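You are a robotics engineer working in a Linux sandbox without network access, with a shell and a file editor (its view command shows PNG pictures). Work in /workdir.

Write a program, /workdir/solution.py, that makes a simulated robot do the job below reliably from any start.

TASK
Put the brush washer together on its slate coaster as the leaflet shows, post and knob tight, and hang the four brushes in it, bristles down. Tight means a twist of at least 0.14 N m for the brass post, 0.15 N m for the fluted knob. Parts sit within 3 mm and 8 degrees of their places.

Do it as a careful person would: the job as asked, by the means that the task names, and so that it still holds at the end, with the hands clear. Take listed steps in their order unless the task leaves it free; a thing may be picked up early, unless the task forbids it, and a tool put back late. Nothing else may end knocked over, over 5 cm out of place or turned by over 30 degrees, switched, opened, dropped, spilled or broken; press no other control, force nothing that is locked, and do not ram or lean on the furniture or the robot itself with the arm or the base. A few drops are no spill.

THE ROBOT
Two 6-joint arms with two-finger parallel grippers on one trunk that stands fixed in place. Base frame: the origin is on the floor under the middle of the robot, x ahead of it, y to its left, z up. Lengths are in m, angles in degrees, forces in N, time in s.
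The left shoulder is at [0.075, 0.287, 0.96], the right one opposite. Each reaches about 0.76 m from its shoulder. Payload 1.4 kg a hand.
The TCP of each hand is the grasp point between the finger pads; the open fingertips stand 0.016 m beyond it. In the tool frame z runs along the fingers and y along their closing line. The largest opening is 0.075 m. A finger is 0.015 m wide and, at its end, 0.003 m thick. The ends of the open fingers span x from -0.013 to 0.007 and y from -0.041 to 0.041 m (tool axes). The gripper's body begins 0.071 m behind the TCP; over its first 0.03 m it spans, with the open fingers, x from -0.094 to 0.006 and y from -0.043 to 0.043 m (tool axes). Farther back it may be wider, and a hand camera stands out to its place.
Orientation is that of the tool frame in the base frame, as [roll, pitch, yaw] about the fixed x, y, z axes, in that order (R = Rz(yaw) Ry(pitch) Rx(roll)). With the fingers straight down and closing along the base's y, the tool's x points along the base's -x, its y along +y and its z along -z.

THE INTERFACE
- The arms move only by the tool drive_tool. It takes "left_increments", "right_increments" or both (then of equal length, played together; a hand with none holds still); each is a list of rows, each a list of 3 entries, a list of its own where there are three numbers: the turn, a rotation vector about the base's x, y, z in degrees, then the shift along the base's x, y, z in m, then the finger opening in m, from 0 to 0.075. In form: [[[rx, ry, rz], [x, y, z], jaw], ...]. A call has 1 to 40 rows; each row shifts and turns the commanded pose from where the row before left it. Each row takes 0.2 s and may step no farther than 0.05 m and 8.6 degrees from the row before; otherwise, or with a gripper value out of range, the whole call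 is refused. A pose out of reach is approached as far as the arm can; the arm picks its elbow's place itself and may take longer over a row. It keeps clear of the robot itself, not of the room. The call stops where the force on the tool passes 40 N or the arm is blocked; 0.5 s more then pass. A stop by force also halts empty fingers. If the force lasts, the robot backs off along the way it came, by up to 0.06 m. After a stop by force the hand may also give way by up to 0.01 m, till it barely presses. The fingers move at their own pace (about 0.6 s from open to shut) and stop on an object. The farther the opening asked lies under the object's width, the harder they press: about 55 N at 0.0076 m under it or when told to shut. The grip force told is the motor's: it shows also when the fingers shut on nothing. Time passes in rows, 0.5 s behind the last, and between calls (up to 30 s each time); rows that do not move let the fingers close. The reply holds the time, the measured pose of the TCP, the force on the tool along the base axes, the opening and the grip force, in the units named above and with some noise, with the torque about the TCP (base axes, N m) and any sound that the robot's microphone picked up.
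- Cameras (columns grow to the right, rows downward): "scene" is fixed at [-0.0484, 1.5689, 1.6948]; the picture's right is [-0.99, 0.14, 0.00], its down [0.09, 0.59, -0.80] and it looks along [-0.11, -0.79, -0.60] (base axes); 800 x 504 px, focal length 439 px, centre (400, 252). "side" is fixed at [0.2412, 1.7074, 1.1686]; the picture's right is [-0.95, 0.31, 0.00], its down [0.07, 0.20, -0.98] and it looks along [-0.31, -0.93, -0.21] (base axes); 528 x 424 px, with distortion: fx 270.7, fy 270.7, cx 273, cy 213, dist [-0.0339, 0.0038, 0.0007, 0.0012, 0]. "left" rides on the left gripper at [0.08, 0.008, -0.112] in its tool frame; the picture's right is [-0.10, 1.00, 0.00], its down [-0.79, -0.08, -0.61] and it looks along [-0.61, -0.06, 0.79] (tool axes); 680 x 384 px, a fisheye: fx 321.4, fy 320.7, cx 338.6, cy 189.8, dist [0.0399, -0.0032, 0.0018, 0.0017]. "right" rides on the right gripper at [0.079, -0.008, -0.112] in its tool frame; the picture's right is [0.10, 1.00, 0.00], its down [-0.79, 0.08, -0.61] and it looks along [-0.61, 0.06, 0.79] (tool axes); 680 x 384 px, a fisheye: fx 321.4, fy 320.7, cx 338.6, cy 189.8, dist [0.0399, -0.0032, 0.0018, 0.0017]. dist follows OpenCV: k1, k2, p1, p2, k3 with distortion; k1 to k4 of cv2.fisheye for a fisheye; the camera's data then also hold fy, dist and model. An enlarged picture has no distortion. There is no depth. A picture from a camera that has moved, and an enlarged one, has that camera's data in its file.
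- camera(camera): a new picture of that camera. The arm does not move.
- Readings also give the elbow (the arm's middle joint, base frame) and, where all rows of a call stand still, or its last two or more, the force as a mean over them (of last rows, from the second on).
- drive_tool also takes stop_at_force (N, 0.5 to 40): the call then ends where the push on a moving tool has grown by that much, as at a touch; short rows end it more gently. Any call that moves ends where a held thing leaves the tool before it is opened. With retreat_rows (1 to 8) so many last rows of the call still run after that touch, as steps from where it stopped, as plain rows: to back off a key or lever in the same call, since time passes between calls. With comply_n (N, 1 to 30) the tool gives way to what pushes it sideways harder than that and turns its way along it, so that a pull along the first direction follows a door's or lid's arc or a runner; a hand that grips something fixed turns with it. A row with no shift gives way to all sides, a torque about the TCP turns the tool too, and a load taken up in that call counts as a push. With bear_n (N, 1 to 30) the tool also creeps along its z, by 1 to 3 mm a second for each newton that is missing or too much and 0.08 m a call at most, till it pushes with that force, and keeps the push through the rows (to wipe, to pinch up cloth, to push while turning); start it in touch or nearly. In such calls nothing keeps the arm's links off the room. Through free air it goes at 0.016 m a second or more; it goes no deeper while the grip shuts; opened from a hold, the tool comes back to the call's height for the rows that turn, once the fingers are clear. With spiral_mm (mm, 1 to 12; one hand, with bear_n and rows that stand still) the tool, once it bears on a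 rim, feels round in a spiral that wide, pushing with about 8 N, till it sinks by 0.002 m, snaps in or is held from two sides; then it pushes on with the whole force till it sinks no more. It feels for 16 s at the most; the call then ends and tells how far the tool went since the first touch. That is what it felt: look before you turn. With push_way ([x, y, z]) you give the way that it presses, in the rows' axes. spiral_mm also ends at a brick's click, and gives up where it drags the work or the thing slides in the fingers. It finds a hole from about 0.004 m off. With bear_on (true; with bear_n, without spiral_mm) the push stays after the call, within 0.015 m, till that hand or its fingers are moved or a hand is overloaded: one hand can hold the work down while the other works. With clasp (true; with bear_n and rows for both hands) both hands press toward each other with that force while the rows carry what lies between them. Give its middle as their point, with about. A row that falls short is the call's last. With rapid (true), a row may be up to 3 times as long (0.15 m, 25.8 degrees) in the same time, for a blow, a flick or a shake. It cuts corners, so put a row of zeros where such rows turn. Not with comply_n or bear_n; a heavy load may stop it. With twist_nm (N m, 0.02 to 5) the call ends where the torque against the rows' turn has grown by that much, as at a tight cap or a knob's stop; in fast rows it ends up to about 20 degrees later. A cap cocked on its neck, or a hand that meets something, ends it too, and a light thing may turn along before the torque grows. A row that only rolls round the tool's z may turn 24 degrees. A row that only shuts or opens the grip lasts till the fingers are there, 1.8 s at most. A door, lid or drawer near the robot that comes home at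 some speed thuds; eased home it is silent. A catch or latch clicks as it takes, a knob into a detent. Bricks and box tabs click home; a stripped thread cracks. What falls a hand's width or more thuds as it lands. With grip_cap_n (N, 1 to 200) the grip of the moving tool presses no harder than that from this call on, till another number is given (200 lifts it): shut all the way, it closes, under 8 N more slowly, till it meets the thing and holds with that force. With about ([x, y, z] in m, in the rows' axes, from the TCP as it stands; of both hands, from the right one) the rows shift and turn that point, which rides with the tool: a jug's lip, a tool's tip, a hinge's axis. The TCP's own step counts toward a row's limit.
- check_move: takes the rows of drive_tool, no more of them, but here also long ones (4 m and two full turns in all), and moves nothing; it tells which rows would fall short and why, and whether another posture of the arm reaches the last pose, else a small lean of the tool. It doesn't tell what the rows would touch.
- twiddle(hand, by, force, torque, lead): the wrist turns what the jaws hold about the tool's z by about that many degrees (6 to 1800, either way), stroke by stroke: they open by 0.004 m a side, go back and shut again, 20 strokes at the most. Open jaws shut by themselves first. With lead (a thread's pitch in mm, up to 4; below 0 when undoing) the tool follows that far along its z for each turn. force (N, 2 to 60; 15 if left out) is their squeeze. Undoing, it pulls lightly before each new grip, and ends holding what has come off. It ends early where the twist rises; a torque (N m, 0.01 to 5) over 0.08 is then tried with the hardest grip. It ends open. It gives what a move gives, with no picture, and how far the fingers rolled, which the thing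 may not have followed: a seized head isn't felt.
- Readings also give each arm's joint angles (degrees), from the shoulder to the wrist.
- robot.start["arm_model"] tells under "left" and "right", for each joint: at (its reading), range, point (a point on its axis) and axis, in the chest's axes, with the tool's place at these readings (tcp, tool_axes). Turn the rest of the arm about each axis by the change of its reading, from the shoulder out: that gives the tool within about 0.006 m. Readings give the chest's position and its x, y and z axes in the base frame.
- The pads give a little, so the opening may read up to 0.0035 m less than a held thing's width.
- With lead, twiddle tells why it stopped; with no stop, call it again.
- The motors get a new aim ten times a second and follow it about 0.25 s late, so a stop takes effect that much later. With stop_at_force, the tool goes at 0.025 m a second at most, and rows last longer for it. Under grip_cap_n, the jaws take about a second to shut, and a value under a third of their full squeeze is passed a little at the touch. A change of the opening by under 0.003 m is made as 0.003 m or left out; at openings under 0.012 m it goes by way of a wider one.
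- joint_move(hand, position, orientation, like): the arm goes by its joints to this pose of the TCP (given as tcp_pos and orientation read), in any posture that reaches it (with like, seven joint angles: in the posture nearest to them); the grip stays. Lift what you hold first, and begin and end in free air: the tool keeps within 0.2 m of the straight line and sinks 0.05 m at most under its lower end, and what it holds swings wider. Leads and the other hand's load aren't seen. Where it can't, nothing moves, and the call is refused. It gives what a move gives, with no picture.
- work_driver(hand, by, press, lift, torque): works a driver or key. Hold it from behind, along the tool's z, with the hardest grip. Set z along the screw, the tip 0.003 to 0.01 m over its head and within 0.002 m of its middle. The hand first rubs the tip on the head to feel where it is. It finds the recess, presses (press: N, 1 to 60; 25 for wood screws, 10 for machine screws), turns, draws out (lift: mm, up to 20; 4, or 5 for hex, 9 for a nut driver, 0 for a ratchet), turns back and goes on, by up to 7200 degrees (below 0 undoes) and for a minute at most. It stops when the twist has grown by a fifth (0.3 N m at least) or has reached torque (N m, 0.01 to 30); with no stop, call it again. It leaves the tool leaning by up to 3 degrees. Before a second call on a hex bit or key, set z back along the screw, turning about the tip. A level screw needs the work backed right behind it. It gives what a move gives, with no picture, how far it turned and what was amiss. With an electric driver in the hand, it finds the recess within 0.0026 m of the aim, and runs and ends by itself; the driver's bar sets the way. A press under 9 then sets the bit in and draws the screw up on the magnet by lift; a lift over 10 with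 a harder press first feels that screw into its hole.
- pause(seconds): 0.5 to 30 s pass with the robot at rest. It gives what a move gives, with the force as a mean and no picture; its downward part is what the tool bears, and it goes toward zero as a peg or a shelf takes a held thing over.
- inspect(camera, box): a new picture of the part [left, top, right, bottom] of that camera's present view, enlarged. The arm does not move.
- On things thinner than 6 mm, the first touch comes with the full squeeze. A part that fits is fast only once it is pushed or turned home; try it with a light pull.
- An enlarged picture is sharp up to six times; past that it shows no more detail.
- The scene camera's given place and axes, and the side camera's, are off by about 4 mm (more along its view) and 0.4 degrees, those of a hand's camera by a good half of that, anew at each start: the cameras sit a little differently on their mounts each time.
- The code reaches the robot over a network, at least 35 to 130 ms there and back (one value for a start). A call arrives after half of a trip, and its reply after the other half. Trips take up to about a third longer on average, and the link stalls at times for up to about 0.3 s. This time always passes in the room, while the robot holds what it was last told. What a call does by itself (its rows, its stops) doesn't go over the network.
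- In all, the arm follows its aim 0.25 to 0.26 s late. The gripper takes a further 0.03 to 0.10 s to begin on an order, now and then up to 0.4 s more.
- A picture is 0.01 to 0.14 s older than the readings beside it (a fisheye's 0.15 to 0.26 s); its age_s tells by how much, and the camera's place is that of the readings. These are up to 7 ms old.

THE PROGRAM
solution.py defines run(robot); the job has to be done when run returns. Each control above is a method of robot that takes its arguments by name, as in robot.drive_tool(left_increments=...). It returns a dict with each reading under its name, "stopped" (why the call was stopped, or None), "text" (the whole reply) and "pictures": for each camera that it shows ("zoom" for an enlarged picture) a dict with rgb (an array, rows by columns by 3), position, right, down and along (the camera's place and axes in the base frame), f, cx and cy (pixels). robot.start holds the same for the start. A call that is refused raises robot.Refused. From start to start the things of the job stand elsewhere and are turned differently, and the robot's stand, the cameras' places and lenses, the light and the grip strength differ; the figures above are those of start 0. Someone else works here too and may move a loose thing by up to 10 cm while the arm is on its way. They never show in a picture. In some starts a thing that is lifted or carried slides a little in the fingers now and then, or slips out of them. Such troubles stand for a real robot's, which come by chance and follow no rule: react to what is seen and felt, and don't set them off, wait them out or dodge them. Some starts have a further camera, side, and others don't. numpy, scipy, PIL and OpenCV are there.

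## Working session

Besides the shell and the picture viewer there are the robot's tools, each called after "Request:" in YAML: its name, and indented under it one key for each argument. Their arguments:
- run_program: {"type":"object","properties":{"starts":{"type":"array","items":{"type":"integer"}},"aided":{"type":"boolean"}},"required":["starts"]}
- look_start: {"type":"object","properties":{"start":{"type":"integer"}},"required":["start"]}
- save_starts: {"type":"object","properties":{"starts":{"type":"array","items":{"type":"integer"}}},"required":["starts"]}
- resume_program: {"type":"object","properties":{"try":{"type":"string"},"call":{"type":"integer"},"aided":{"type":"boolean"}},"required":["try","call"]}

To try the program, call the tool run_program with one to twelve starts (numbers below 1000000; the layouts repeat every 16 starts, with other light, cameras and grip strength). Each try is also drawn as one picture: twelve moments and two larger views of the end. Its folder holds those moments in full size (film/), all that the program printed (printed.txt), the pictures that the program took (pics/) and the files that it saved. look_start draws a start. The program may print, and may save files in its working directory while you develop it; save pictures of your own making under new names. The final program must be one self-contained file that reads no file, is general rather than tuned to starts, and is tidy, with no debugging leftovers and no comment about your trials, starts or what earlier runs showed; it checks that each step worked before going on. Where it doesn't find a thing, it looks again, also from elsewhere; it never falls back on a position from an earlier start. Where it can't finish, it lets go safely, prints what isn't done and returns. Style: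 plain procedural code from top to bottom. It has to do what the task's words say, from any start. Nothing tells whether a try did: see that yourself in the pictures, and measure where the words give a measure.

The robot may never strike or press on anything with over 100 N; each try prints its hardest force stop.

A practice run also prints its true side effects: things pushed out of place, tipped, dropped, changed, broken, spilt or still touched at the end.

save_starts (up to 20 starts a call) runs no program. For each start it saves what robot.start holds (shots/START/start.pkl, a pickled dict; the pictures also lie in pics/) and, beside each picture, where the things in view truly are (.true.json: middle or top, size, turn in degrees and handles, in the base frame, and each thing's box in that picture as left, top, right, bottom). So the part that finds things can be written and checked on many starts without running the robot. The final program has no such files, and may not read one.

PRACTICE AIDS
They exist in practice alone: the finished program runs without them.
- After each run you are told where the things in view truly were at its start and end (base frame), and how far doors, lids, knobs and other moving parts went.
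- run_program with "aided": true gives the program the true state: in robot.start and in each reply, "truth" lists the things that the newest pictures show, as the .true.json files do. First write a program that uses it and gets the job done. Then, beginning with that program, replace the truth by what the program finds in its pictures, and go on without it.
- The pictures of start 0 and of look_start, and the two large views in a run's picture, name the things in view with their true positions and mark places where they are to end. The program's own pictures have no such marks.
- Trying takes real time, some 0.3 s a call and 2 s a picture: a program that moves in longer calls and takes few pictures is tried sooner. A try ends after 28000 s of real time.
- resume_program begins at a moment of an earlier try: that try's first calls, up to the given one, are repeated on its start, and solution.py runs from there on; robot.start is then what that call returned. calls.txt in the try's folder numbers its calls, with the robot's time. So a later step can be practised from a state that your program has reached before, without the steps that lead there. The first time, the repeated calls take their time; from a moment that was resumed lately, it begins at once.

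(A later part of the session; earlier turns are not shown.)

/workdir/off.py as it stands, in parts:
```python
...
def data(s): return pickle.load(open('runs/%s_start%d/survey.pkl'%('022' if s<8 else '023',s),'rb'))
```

```bash
cd /workdir && cat src/60_handling.py src/62_placing.py
```

```text
# ---------------------------------------------------------------- planning how to carry a part

# Per part, in mm: its width in the grip, the fingers' play round it, how far beyond the TCP its axis lies,
# and the height of that point (of the holder and the knob: of the fingertips).
GRIP = {"pot": (8, 24, 4, 46), "sieve": (18, 20, 6, 32), "post": (16, 22, 4, 40), "holder": (22, 22, 8, 12),
        "knob": (26, 22, 8, 2.5), "brush": (11.5, 16, 7, 134)}
# What it sits on, and in mm: at what height, at what height it first meets it, and at what height it is let go.
SEAT = {"pot": ("coaster", 16, 23, 16), "sieve": ("pot", 4, 56, 4), "post": ("pot", 44, 55, 49),
        "holder": ("post", 52, 85, 52), "knob": ("post", 74, 85, 81), "brush": ("holder", -66, 10, -61)}


def opening(name):
    width, play = GRIP[kind(name)][:2]
    return (width + play) * MM


def grasp(name, lean, spin):
    """The tool's pose in a part's frame, its fingers leaning so far from the part's axis."""
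    depth, height = GRIP[kind(name)][2:]
    if kind(name) in ("holder", "knob"):
        height += (16 - depth) * np.cos(np.radians(lean)) + 6 * abs(np.sin(np.radians(lean)))
    return frame(attitude(spin, lean), (0, 0, height * MM)) @ shift(z=-depth * MM)


def off_table(name, T):
    """The tool's pose, raised a little if the fingertips would touch the table."""
    corners = apply(T, [(x, y * (opening(name) / 2 + 0.003), 0.016) for x in (0.006, -0.007) for y in (-1, 1)])
    return shift(z=float(np.clip(TABLE + 1.2 * MM - corners[:, 2].min(), 0, 0.008))) @ T


def grip_pose(name, at, lean, spin):
    return off_table(name, at @ grasp(name, lean, spin))


def seat(name, lift=0.0):
    """Where a part belongs, or that far above."""
    on, height = SEAT[kind(name)][:2]
    x, y = RINGS[THINGS[name]["ring"]] if kind(name) == "brush" else (0, 0)
    return pose(on) @ shift(x * MM, y * MM, height * MM + lift)


def entry(name):
    return (SEAT[kind(name)][2] - SEAT[kind(name)][1]) * MM


def release(name):
    return (SEAT[kind(name)][3] - SEAT[kind(name)][1]) * MM


def withdrawn(T):
    return shift(z=0.02) @ T @ shift(z=-0.03)


def cost_of(hand, poses, jaw, room):
    """How awkward it is to pass through these poses; infinite where it can't be done."""
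    free = gap = 1e3
    for T in poses:
        free = min(free, slack(hand, T))
        if free < 3:
            return np.inf
    for T in poses:
        gap = min(gap, clearance(hand, T, jaw, room))
        if gap < 0.001:
            return np.inf
    q = joints(hand, poses[0])
    return max(0, 16 - free) / 6 + max(0, 0.012 - gap) / 0.006 + (q[5] / 80) ** 2 + ((q[4] - 90) / 50) ** 2


def cost(option):
    return option[0]


def leans(name, at):
    if at[2, 2] > 0.7 and kind(name) != "brush":
        return range(10, 65, 5)
    return range(20 if at[2, 2] > 0.3 else 55, 130, 5)


def best_take(hand, name, at, lean, room):
    """The cost and the spin of the best way to take a part that is at a pose."""
    options = [(np.inf, 0)]
    level = heading(at[2, :2] * -1)
    for spin in range(30, 390, 60) if name == "post" and at[2, 2] > 0.7 else level + np.arange(0, 360, 15):
        T = grip_pose(name, at, lean, spin)
        if T[2, 2] < -0.4 and abs(T[2, 1]) < 0.3:
            poses = [T, T @ shift(z=-0.03), T @ shift(z=-0.06), shift(z=0.04) @ T]
            options.append((cost_of(hand, poses, opening(name), room) + (T[2, 1] / 0.25) ** 2, spin))
    return min(options)


def best_give(hand, name, G, room):
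    """The cost of the best way to put a part in its place when it is held at G, and the pose above that place."""
    options = []
    for yaw in range(0, 360, 15):
        T = frame(rz(yaw), seat(name, release(name))[:3, 3]) @ G
        poses = [T, shift(z=entry(name) - release(name) + 0.02) @ T, withdrawn(T)]
        options.append((cost_of(hand, poses, (GRIP[kind(name)][0] + 10) * MM, room), poses[1]))
    return min(options, key=cost)


def lean_cost(name, lean):
    return ((lean - (65 if kind(name) == "brush" else 20)) / 25) ** 2


def give_costs(name):
    rooms = {hand: surroundings(hand, [name], other_arm=False) for hand in SIDE}
    return {(hand, lean): best_give(hand, name, grasp(name, lean, 0), rooms[hand])[0] + lean_cost(name, lean)
            for hand in SIDE for lean in leans(name, pose(name))}


def plan_carry(name, at, gives):
    """The cost, hand, lean and spin of the best way to carry a part from a pose to its place."""
    best = np.inf, None, None, None
    for (hand, lean), give in sorted(gives.items(), key=lambda item: item[1]):
        if give < best[0]:
            take, spin = best_take(hand, name, at, lean, surroundings(hand, [name], other_arm=False))
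            best = min(best, (take + give, hand, lean, spin), key=cost)
    return best


def on_table(name, R, x, y):
    """The pose of a part that rests on the table, turned so, with its grip over a point."""
    at = frame(R, vec(x, y, 0) - R[:, 2] * GRIP[kind(name)][3] * MM)
    balls = thing_balls(name, at)
    return shift(z=TABLE - (balls[:, 2] - balls[:, 3]).min()) @ at


def free_spots(hand, name, R, G):
    """Places on the table where a hand can put down a part that it holds at G, best first, with their costs."""
    room, now, spots = surroundings(hand, [name], other_arm=False), pose(name), []
    taken = np.array(S["taken"] + [(9, 9, 0, 0)])
    for x, y, turn in itertools.product(np.arange(0.27, 0.52, 0.04), np.arange(-0.52, 0.53, 0.04), range(0, 360, 30)):
        at = on_table(name, rz(turn) @ R, x, y)
        T = at @ G
        if slack(hand, T) > 8 and slack(hand, shift(z=0.04) @ T) > 8:
            balls = thing_balls(name, at)
            gap = min([gap_between(balls, taken), balls[:, 0].min() - 0.21, 0.58 - balls[:, 0].max()]
                      + [gap_to_thing(balls, *item) for item in room["things"].items()])
            if gap > 0.02:
                q = joints(hand, T)
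                spots.append((max(0, 0.05 - gap) / 0.02 + norm((at - now)[:2, 3]) / 0.4 + (q[5] / 90) ** 2, at))
    return sorted(spots, key=cost)


def plan_relay(name, gives):
    """The cost, hand, lean and spin for taking a part, and where to put it down for a better grip."""
    best = np.inf, None, None, None, None
    for hand in SIDE:
        room = surroundings(hand, [name], other_arm=False)
        take, spin, lean = min(best_take(hand, name, pose(name), lean, room) + (lean,)
                               for lean in leans(name, pose(name)))
        if take < best[0]:
            G = inv(pose(name)) @ grip_pose(name, pose(name), lean, spin)
            spots = free_spots(hand, name, pose(name)[:3, :3], G)
            few = dict(sorted(gives.items(), key=lambda item: item[1])[:6])
            for total, at in spots[::len(spots) // 60 + 1]:
                total += take + cost_of(hand, [off_table(name, at @ G)], opening(name), room)
                if total + min(few.values()) < best[0]:
                    best = min(best, (total + plan_carry(name, at, few)[0], hand, lean, spin, at), key=cost)
    return best


# ---------------------------------------------------------------- taking and placing parts

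def in_hand(hand, name):
    """Takes a part to be gripped, and so to lie midway between the pads."""
    THINGS[name]["resting"] = pose(name)[:3, :3]
    attach(name, hand)
    at = THINGS[name]["at"]
    point = apply(at, inv(at)[2, 3] * UP)
    at = shift(y=-point[1]) @ turn_about(point, swing(at[:3, 2], at[:3, 2] * [1, 0, 1])) @ at
    put(name, hand, at, np.zeros(6))
    loosen(name, spread([0.5, 1.5, 0.5], [1.2, 0.3, 1.2]), pose(hand))
    S[hand]["holds"] = name


def gripping(hand, name):
    return -5 < S[hand]["width"] / MM - GRIP[kind(name)][0] < 3


def check_hold(hand, name):
    """Measures how a part sits in the fingers, where it may have slid."""
    for slide in (1, 3):
        loosen(name, slide * spread([0.15, 3, 0.15], [2, 0, 2]), pose(hand))
        if gripping(hand, name) and look(hand, [name]):
            return
    raise Trouble("the %s is not in the hand as it should be" % name)


def confirm(hand, name):
    """Makes sure that a part is still where it was."""
    before = pose(name)
    if not look(hand, [name]):
        THINGS[name]["lost"] = True
        raise Trouble("the %s is not where it was" % name)
    if norm((pose(name) - before)[:3, 3]) > 0.025:
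        raise Trouble("the %s has moved" % name)


def pick(hand, name, lean, spin):
    travel(hand, grip_pose(name, pose(name), lean, spin) @ shift(z=-0.06), opening(name))
    confirm(hand, name)
    move(hand, grip_pose(name, pose(name), lean, spin) @ shift(z=-0.014))
    confirm(hand, name)
    settle(hand, grip_pose(name, pose(name), lean, spin), 1.2 * MM)
    set_jaw(hand, 0)
    log("gripped", name, S[hand]["width"], logo(inv(grip_pose(name, pose(name), lean, spin)) @ pose(hand)) * ([57.3] * 3 + [1000] * 3))  # dev
    if not gripping(hand, name):
        set_jaw(hand, opening(name))
        THINGS[name]["lost"] = True
        raise Trouble("the fingers missed the " + name)
    in_hand(hand, name)
    move(hand, shift(z=0.04) @ pose(hand), step=0.012)
    check_hold(hand, name)


def let_go(hand, name, on):
    set_jaw(hand, (GRIP[kind(name)][0] + 10) * MM)
    S[hand]["holds"] = None
    attach(name, on)
    loosen(name, spread(1, 1.0))
    move(hand, withdrawn(pose(hand)))


def set_down(hand, name, at):
    """Puts a held part on the table."""
    def over(height):
        return shift(z=height) @ off_table(name, at @ inv(pose(name)) @ pose(hand))

    travel(hand, over(0.035))
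    check_hold(hand, name)
    move(hand, over(0.01))
    for height in (0.003, -0.001, -0.003):
        nudge(hand, (over(height) - pose(hand))[:3, 3], rotvec(over(0)[:3, :3] @ pose(hand)[:3, :3].T))
    drive(hand, [], (GRIP[kind(name)][0] + 4) * MM, rest=6)
    let_go(hand, name, None)
    put(name, None, on_table(name, at[:3, :3], *apply(pose(name), GRIP[kind(name)][3] * MM * UP)[:2]), spread(2.5, 3))
    confirm(hand, name)


def fetch(name):
    """Takes a part in a grip that will do for putting it in its place, by way of the table if need be."""
    for _ in range(3):
        gives = give_costs(name)
        direct = plan_carry(name, pose(name), gives)
        relay = plan_relay(name, gives) if cost(direct) > 4 else direct
        log("plan", name, direct, relay[:4])  # dev
        if cost(min(direct, relay, key=cost)) == np.inf:
            break
        if cost(direct) <= cost(relay):
            pick(direct[1], name, *direct[2:])
            return direct[1]
        pick(relay[1], name, *relay[2:4])
        set_down(relay[1], name, relay[4])
    raise Trouble("no way to carry the " + name)


def stack(name):
    """The parts that a part comes to sit on, from the top down."""
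    below = SEAT[kind(name)][0]
    return [below] + (stack(below) if below in SEAT else [])


def look_at_joint(eye, name):
    """Measures a part together with what it goes on; tells whether both were seen."""
    below = [part for part in stack(name) if part != "post" or name == "holder"][:2]
    seen = look(eye, [name] + below, np.concatenate([extent(part, 3) for part in (name, below[below[0] == "post"])]))
    return name in seen and len(seen) > 1


def miss(name):
    """How far a part is from its place: sideways, upward and in degrees."""
    off = inv(seat(name)) @ pose(name)
    return norm(off[:2, 3]), off[2, 3], angle(off[:3, 2], UP)


def step_to(hand, name, lift):
    """Moves a held part upright over its place, to so far above it."""
    now, goal = pose(name), seat(name, lift)
    spin = rotvec(swing(now[:3, 2], goal[:3, 2]))
    nudge(hand, (goal - now)[:3, 3], spin * (norm(spin) > np.radians(0.5)), now[:3, 3])
    off = inv(seat(name)) @ pose(name)  # dev
    log("   step", "%.1f" % (lift / MM), off[:3, 3] / MM, "%.1f" % miss(name)[2], "lag", (S[hand]["aim"] - S[hand]["read"])[:3, 3] / MM, S["reply"][hand + "_ft_force"])  # dev


def line_up(hand, eye, name):
    """Brings a held part to just over where it enters."""
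    within = (1.5 if kind(name) in ("brush", "pot") else 0.8) * MM
    for lifts in ((0.012, 0.008), (0.005, 0.003), (0.002,), (0.002,), (0.002,), ()):
        if not look_at_joint(eye, name):
            THINGS["coaster"]["lost"] = not look(eye, stack(name)[:-3:-1])
            raise Trouble("the %s and its place are not both in sight" % name)
        if len(lifts) < 2 and miss(name)[0] < within:
            return
        for lift in lifts:
            step_to(hand, name, entry(name) + lift)


def lower(hand, eye, name):
    """Lets a part down into its place; tells whether it went in."""
    lifts = np.linspace(entry(name) - 0.003, release(name) - 0.001, 2 + int((entry(name) - release(name)) / 0.015))
    for count, lift in enumerate([*lifts, lifts[-1]]):
        step_to(hand, name, lift)
        if miss(name)[1] > lift + 0.007:
            break
        if kind(name) == "brush" and count % 2:
            look_at_joint(eye, name)
    loosen(name, spread(0.5, 1.5))
    return look_at_joint(eye, name) and miss(name)[1] < release(name) + (0.006 if kind(name) == "brush" else 0.0025)


def take_as_seated(name, lift=0.0):
    on, height = SEAT[kind(name)][:2]
    turn = heading((inv(pose(on)) @ pose(name))[:3, 0])
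    play = {"pot": 0.8, "sieve": 0.4, "holder": 0.4, "brush": 1.0}.get(kind(name), 0.1)
    put(name, on, inv(pose(on)) @ seat(name, lift) @ frame(rz(turn)),
        spread([0.2, 0.2, 2 * (name in ("holder", "post"))], [play, play, 0.2 + lift / MM / 4]))


def put_in(hand, name):
    """Puts a held part in its place, or on its thread."""
    awkward, over = best_give(hand, name, inv(pose(name)) @ pose(hand), surroundings(hand, [name], other_arm=False))
    if awkward == np.inf:
        raise Trouble("the %s can't be put in with this grip" % name)
    travel(hand, over)
    check_hold(hand, name)
    eye = OTHER[hand] if kind(name) == "brush" else hand
    if eye != hand:
        watch(eye, seat(name, entry(name) + 0.02)[:3, 3])
    for _ in range(3):
        line_up(hand, eye, name)
        if lower(hand, eye, name):
            break
        step_to(hand, name, entry(name) + 0.015)
        check_hold(hand, name)
    else:
        raise Trouble("the %s does not go in" % name)
    let_go(hand, name, SEAT[kind(name)][0])
    lift = release(name) * (name in THREADED)
    THINGS[name]["at"] = THINGS[name]["at"] @ shift(z=lift - miss(name)[1])
    seen = look_at_joint(eye, name)
    log("placed", name, seen, miss(name))  # dev
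    if not seen or miss(name)[0] > 0.006 or miss(name)[1] > lift + 0.0025 or miss(name)[2] > 7:
        attach(name, None)
        THINGS[name]["lost"] = not seen
        raise Trouble("the %s does not sit in its place" % name)
    take_as_seated(name, lift)


def choose_ring(name):
    """Gives a brush the free ring that would be hardest to get at once the others are taken."""
    free = [ring for ring in range(4) if ring not in [thing.get("ring") for other, thing in THINGS.items()
                                                      if other != name and thing["on"] == "holder"]]
    hand = min(SIDE, key=lambda side: norm(pose(name)[:3, 3] - arm_base(side)))
    room, places, hardness = surroundings(hand, [name], other_arm=False), {}, {}
    for ring in free:
        THINGS[name]["ring"] = ring
        places["brush in %d" % ring] = seat(name)
    for ring in free:
        THINGS[name]["ring"] = ring
        things = {**room["things"], **{key: at for key, at in places.items() if key != "brush in %d" % ring}}
        hardness[ring] = sum(min(9, cost(best_give(hand, name, grasp(name, lean, 0), dict(room, things=things))))
                             for lean in (65, 85))
    THINGS[name]["ring"] = max(free, key=hardness.get)
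    log("rings", hardness)  # dev
```

```bash
cd /workdir && cat src/70_screwing.py src/90_dev.py dev/x2.py dev/x4.py off.py lg
```

```text
# ---------------------------------------------------------------- screwing

THREADED = ("post", "knob")
PITCH = 1.25 * MM
GIVE = vec(0.72, 0.8, 0.9, 6.1, 6.1, 5.9)
LIGHT, FIRM = 2.5, 19.0


def wrench(name, lean, yaw):
    """The tool's pose for turning a part that stands on its thread."""
    return frame(p=pose(name)[:3, 3] - 3 * MM * (name == "knob") * UP) @ grasp(name, lean, yaw)


def turning_jaw(name):
    return (GRIP[name][0] + 15) * MM


def pressing(hand, T, push):
    """The command that makes the soft joints (GIVE: degrees per N m) push straight down with the tool at T."""
    read = reading_for(hand, T)
    q = joints(hand, read)
    points, axes, nominal = chain(hand, q)
    torques = (np.cross(apply(nominal, 0.005 * UP) - points, -push * UP) * axes).sum(1)
    return chain(hand, q + GIVE * torques)[2] @ inv(nominal) @ read


def can_turn(hand, name, T, push, room):
    if slack(hand, T) < 6 or clearance(hand, T, turning_jaw(name), room) < 0.004:
        return False
    command = pressing(hand, T, push)
    return slack(hand, command) > 6 and gap_to_bar(hand_balls(command, 0.03)) > 0.003


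def plan_strokes(name, push, span):
    """The hand, the part, the lean, and the headings (up to span apart) between which it can be turned."""
    options = []
    for hand, lean in itertools.product(SIDE, (0, 10, 20, 30, 40)):
        room = surroundings(hand, [name], other_arm=False)
        middle = azimuth(hand, pose(name)[:3, 3])
        yaws = np.array([yaw for yaw in middle + np.arange(-100, 101, 10)
                         if can_turn(hand, name, wrench(name, lean, yaw), push, room)])
        run = max(np.split(yaws, np.flatnonzero(np.diff(yaws) > 11) + 1), key=len)
        if len(run) > 4:
            width = min(span, run[-1] - run[0])
            centre = np.clip(middle, run[0] + width / 2, run[-1] - width / 2)
            near = norm((pose(hand) - pose(name))[:3, 3]) < 0.12
            free = slack(hand, withdrawn(wrench(name, lean, centre)))
            if free > 5:
                options.append((abs(lean - 12) + 3 * max(0, 20 - free) - width / 2 - 8 * near,
                                hand, name, lean, centre - width / 2, centre + width / 2))
    if not options:
        raise Trouble("no way to turn the " + name)
    log("strokes", min(options))  # dev
    return min(options)[1:]


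def yaw_of(hand):
    return heading(pose(hand)[:3, 1]) - 90


def sweep(hand, name, lean, start, end, step, push=0.0, **options):
    """Swings the hand round the part's axis."""
    yaws = np.linspace(start, end, int(abs(end - start) / step) + 2)[1:]
    drive(hand, [pressing(hand, wrench(name, lean, yaw), push) for yaw in yaws], turn=step + 0.3, step=0.05, **options)


def look_at_thread(hand, name):
    """Measures a part on its thread; the holder may have turned with the knob."""
    names = [name, "pot", "coaster"]
    pic = take_picture(hand, np.concatenate([extent(part, 3) for part in names[:2]]))
    seen = measure(hand, pic, names)
    if name not in seen or len(seen) < 2:
        THINGS["coaster"]["lost"] = True
        raise Trouble("the %s is out of sight" % name)
    if name == "knob":
        measure_turn(hand, pic, "holder")


def approach_thread(hand, name, lean, low, high):
    travel(hand, withdrawn(wrench(name, lean, (low + high) / 2)), turning_jaw(name))
    look_at_thread(hand, name)
    move(hand, wrench(name, lean, (low + high) / 2))


def leave_thread(hand, name, lean, low, high):
    sweep(hand, name, lean, low, (low + high) / 2, 8)
    move(hand, withdrawn(pose(hand)))


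def stroke(hand, name, lean, low, high, push):
    """Grips the part near the heading high and turns it toward low; gives the turn and the twist that was felt."""
    spare = (high - heading(pose(name)[:3, 0]) + 38) % 60 - 8
    start = high - (spare if name == "post" and high - spare - low > 40 else 0)
    sweep(hand, name, lean, start + wrap(yaw_of(hand) - start + 90) - 90, start, 20, rapid=True, rest=1)
    look_at_thread(hand, name)
    settle(hand, wrench(name, lean, start), 1.3 * MM, height=2, tries=3)
    set_jaw(hand, 0)
    yaw, twists = start, []
    try:
        if not gripping(hand, name):
            raise Trouble("the fingers missed the " + name)
        ramp = [push] if push == LIGHT else np.linspace(push / 4, push, 4)
        drive(hand, [pressing(hand, wrench(name, lean, start), part) for part in ramp], step=0.012)
        for end in np.linspace(start, low, 2 if push == LIGHT else 6)[1:]:
            sweep(hand, name, lean, yaw, end, 8 if push == LIGHT else 5, push)
            yaw = end
            twists.append(S["reply"][hand + "_wrist_torque"][2])
    finally:
        if push > LIGHT:
            drive(hand, [pressing(hand, wrench(name, lean, yaw), push * k / 4) for k in (3, 2, 1, 0)], step=0.012)
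        set_jaw(hand, turning_jaw(name))
    turn = (start - yaw_of(hand) + 30) % 360 - 30
    sunk = min(max(miss(name)[1], 0), turn / 360 * PITCH)
    THINGS[name]["at"] = THINGS[name]["at"] @ frame(rz(-turn), (0, 0, -sunk))
    loosen(name, spread([0, 0, 4 * (name == "post")], [0, 0, 0.25]))
    loosen("pot", spread([0.05, 0.05, 0], [0.5, 0.5, 0.02]))
    loosen("coaster", spread(0, [0.3, 0.3, 0]))
    log("   stroke %.0f" % turn, "push", push, "twist", twists, "h %.2f" % (miss(name)[1] / MM), dev_turns())  # dev
    return turn, float(np.mean(twists[-3:]))


def screw_home(name):
    """Runs a part down its thread, then tightens it while pressing the pot into the coaster so that it holds."""
    plan = plan_strokes(name, LIGHT, 190)
    approach_thread(*plan)
    left = (miss(name)[1] / PITCH + 0.1) * 360
    while left > 0 or miss(name)[1] > 0.5 * MM:
        if left < -3 * 360:
            raise Trouble("the %s does not go down its thread" % name)
        left -= max(20, stroke(*plan, LIGHT)[0])
    firm_plan = plan_strokes(name, FIRM, 130)
    if firm_plan[:3] != plan[:3]:
        leave_thread(*plan)
        approach_thread(*firm_plan)
    checkpoint(name + "down")  # dev
    if not any(stroke(*firm_plan, FIRM)[1] > 0.3 for _ in range(6)):
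        raise Trouble("the %s does not get tight" % name)
    leave_thread(*firm_plan)
    look_at_thread(firm_plan[0], name)
    if miss(name)[1] > 0.0015:
        raise Trouble("the %s is tight before it is down" % name)
    take_as_seated(name)


import pickle, time
from PIL import Image
np.set_printoptions(precision=2, suppress=True, linewidth=220)
DEV = {"n": 0, "t0": time.time(), "file": None}


def log(*a):
    if DEV["file"] is None:
        DEV["file"] = open("log.txt", "w")
    print("[%4.0f|%4.0f]" % (S.get("reply", {}).get("clock", 0), time.time() - DEV["t0"]), *a, file=DEV["file"], flush=True)


def note_text(reply):
    for line in reply["text"].splitlines():
        if not re.match(r"(clock|chest|truth|(left|right)(_| joints allow))", line):
            log("  TEXT", line[:300])


def show(hand, pic, names, result):
    DEV["n"] += 1
    img = ((pic["rgb"] / 255.) ** 0.7 * 255).astype(np.uint8).copy()
    for name in names:
        u, good = pic["dev"][name]
        for p, g in zip(u, good):
            cv2.circle(img, tuple((p * 16).astype(int)), 11, (0, 255, 0) if g > .4 else (255, 0, 255), -1, cv2.LINE_AA, 4)
    Image.fromarray(img[::-1, ::-1]).save("fit%03d.jpg" % DEV["n"], quality=88)
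    exp = relative(names, "camera " + hand)[0]
    log("  fit%03d" % DEV["n"], hand, "x%.1f" % (pic["f"] / 321), "sur %.0f" % result["surprise"], " | ".join(
        "%s %.2f/%d d%.1fmm %.1fdeg" % (n, *result["match"][n], norm(a[:3, 3] - b[:3, 3]) / MM, angle(a[:3, 2], b[:3, 2]))
        for n, a, b in zip(names, exp, result["poses"])))


def truth(word, reply=None):
    return [t for t in (reply or S["robot"].start)["truth"] if word in t["name"]]


def put_truth():
    for name, word in (("coaster", "coaster"), ("pot", "pot"), ("sieve", "sieve"), ("holder", "holder"), ("knob", "knob"), ("post", "brass")):
        t = truth(word)[0]
        put(name, None, frame(rz(t["yaw"] + 30 * (name == "post")), t["centre"][:2] + [t["foot_top_z"][0]]),
            spread([1, 1, 3] if name == "post" else [.05, .05, 2 * (name == "holder")], [1, 1, .1]))
    put("block", "post", shift(z=-0.006), spread(0, 0))
    attach("block", None)
    for i, t in enumerate(truth("wash")):
        R = rz(t["yaw"] + 90) @ ry(90)
        put("brush %d" % i, None, frame(R, np.array(t["centre"]) - R[:, 2] * 0.085), spread([1, 1, 0], 1))


WORDS = {"post": "brass", "brush": "wash", "block": "block"}
CENTRE = {"coaster": 11.5, "pot": 28, "sieve": 20, "post": 42.5, "holder": 11, "knob": 9.5, "brush": 85, "block": 12}


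def against_truth(names):
    if not DEV.get("truth"):
        return
    out = []
    for n in names:
        if kind(n) in CENTRE:
            c = apply(pose(n), [0, 0, CENTRE[kind(n)] * MM])
            ts = [t for t in DEV["truth"] if WORDS.get(kind(n), kind(n)) in t["name"]]
            if ts:
                t = min(ts, key=lambda t: norm(c - t["centre"]))
                out.append("%s %s z%.0f tilt %.0f/%s yaw %s" % (n, np.round((c - t["centre"]) / MM), t["foot_top_z"][0] / MM, angle(pose(n)[:3, 2], UP), t["tilt"], t["yaw"]))
    log("         truth:", " | ".join(out))


def checkpoint(tag):
    state = {k: v for k, v in S.items() if k not in ("robot", "reply")}
    pickle.dump((state, THINGS, S["reply"]["clock"]), open("ck_%s.pkl" % tag, "wb"))
    log("CHECKPOINT", tag, "clock", S["reply"]["clock"])


def restore(robot, blob):
    import base64, zlib
    state, things, _ = pickle.loads(zlib.decompress(base64.b64decode(blob)))
    S.update(state, robot=robot, reply=robot.start)
    THINGS.update(things)
    take_reply(robot.start)


def dev_turns():
    t = {w: [x for x in S["reply"].get("truth", []) if w in x["name"]] for w in ("knob", "holder", "brass", "pot", "coaster")}
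    return " ".join("%s %.0f/%d/%.0f" % (w, v[0]["yaw"], v[0]["tilt"], v[0]["foot_top_z"][0] / MM) for w, v in t.items() if v)
def dev_survey():
    for h in SIDE:
        for az, tilt in ((-25, 5), (15, 15)):
            az = az * SIDE[h]
            T = frame(attitude(az, tilt), arm_base(h) + rz(az)[:, 0] * 0.33 + vec(0, 0, 0.0))
            travel(h, T)
            pic = take_picture(h)
            measure(h, pic, ["fingers " + h])
            measure(h, pic, [n for n in parts() if n != "block"])
        measure(h, take_picture(h, apply(pose(h), [[0, .045, .01], [0, -.045, .01]])), ["fingers " + h])
def run(robot):
    begin(robot); put_truth()
    S["taken"] = [(*apply(pose(b), [0, 0, .085]), 0.045) for b in THINGS if kind(b) == "brush"]
    try:
        dev_survey()
        for name in ["pot", "sieve", "post", "holder", "knob"] + ["brush %d" % i for i in range(4)]:
            if kind(name) == "brush":
                choose_ring(name)
            put_in(fetch(name), name)
            checkpoint(name.replace(" ", ""))
            if name in THREADED:
                screw_home(name)
                checkpoint(name + "tight")
        for hand in SIDE:
            park(hand)
        print("all done")
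    except Trouble as e:
        print("TROUBLE", name, e); log("TROUBLE", name, e)
        for h in SIDE: robot.camera(camera=h)
        robot.camera(camera="scene")
def run(robot):
    begin(robot); put_truth()
    out = {"start": {k: v for k, v in robot.start.items()}, "views": []}
    for p in LOOKOUTS + [vec(0.54, 0.42, TABLE), vec(0.54, -0.42, TABLE)]:
        h = "left" if p[1] > 0 else "right"
        travel(h, views(h, p, 0)[0][1], 0.075)
        pic = take_picture(h)
        tr = DEV["truth"]
        measure(h, pic, ["fingers " + h])
        measure(h, pic, [n for n in parts() if n != "block"])
        out["views"].append({"hand": h, "pic": {k: v for k, v in pic.items() if k not in ("log", "field", "dev", "grain")}, "truth": tr,
                             "cam": pose("camera " + h), "reads": {s: S[s]["read"] for s in SIDE}})
    pickle.dump(out, open("survey.pkl", "wb"))
import lib, json, pickle, glob
from lib import *
class Fake:
    def __init__(self, s):
        self.start = pickle.load(open(f'shots/{s}/start.pkl','rb'))
        things = []
        for f in sorted(glob.glob(f'shots/{s}/pics/*.true.json'), key=lambda f: 'scene' not in f):
            for t in json.load(open(f))['things']:
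                if not any(t['name'] == u['name'] and t['centre'] == u['centre'] for u in things): things.append(t)
        self.start['truth'] = things
def load(s, upto=0):
    begin(Fake(s)); put_truth()
    for name in ("pot", "sieve", "post", "holder", "knob")[:upto]:
        on, height = SEAT[name][:2]
        put(name, on, shift(z=height * MM), spread(0.1, 0.1))
    for h in SIDE: S[h]["read"] = S[h]["aim"] = park_pose(h)
lib.log = lambda *a: None
def data(s): return pickle.load(open('runs/%s_start%d/survey.pkl'%('022' if s<8 else '023',s),'rb'))
#!/bin/bash
# lg RUN [grep -v pattern] [width]
grep -Ev "${2:- fit0| fit[1-9]|truth:}" runs/$1/log.txt | sed -E 's/np\.(float|int)64//g; s/([0-9]\.[0-9]{3})[0-9]+/\1/g; s/  +/ /g' | cut -c1-${3:-220}
```

View /workdir/start0/pics/000_scene.png

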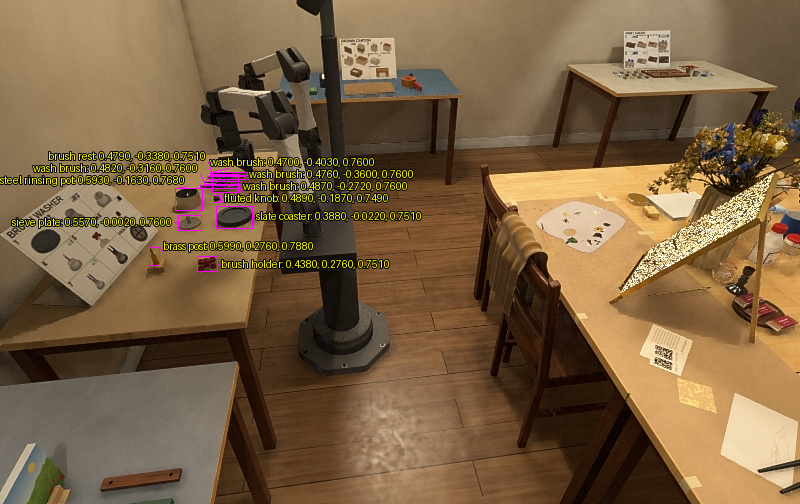

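```bash
cd /workdir && cat mont.py && python3 - <<'E'
from off import *
from PIL import Image
d=data(0)
ims=[v['pic']['rgb'][::-1,::-1] for v in d['views']]
rows=[np.hstack(ims[i:i+3]) for i in range(0,12,3)]
Image.fromarray(np.vstack(rows)).save('m.png')
print(d['views'][0]['truth'][0])
print([ (t['name']) for t in d['start']['truth']])
E
```

```text
import sys
from PIL import Image,ImageDraw
def mont(files,cols,w,out='m.png',rot=0):
    ims=[Image.open(f).convert('RGB') for f in files]
    ims=[im.resize((w,int(im.height*w/im.width)),Image.LANCZOS).rotate(rot) for im in ims]
    hs=[max(im.height for im in ims[i:i+cols]) for i in range(0,len(ims),cols)]
    W=Image.new('RGB',(cols*w,sum(hs)))
    for i,im in enumerate(ims):
        ImageDraw.Draw(im).text((3,3),files[i].split('/')[-1],fill=(255,255,0))
        W.paste(im,(i%cols*w,sum(hs[:i//cols])))
    W.save(out)
if __name__=='__main__':
    mont(sys.argv[4:],int(sys.argv[1]),int(sys.argv[2]),rot=int(sys.argv[3]))
{'name': 'slate coaster', 'centre': [0.388, -0.022, 0.751], 'size': [0.137, 0.137, 0.023], 'yaw': 1.0, 'tilt': 0, 'foot_top_z': [0.74, 0.763]}
['slate coaster', 'steel rinsing pot', 'sieve plate', 'brush holder', 'wash brush', 'wash brush', 'wash brush', 'wash brush', 'brass post', 'fluted knob', 'brush rest']
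```

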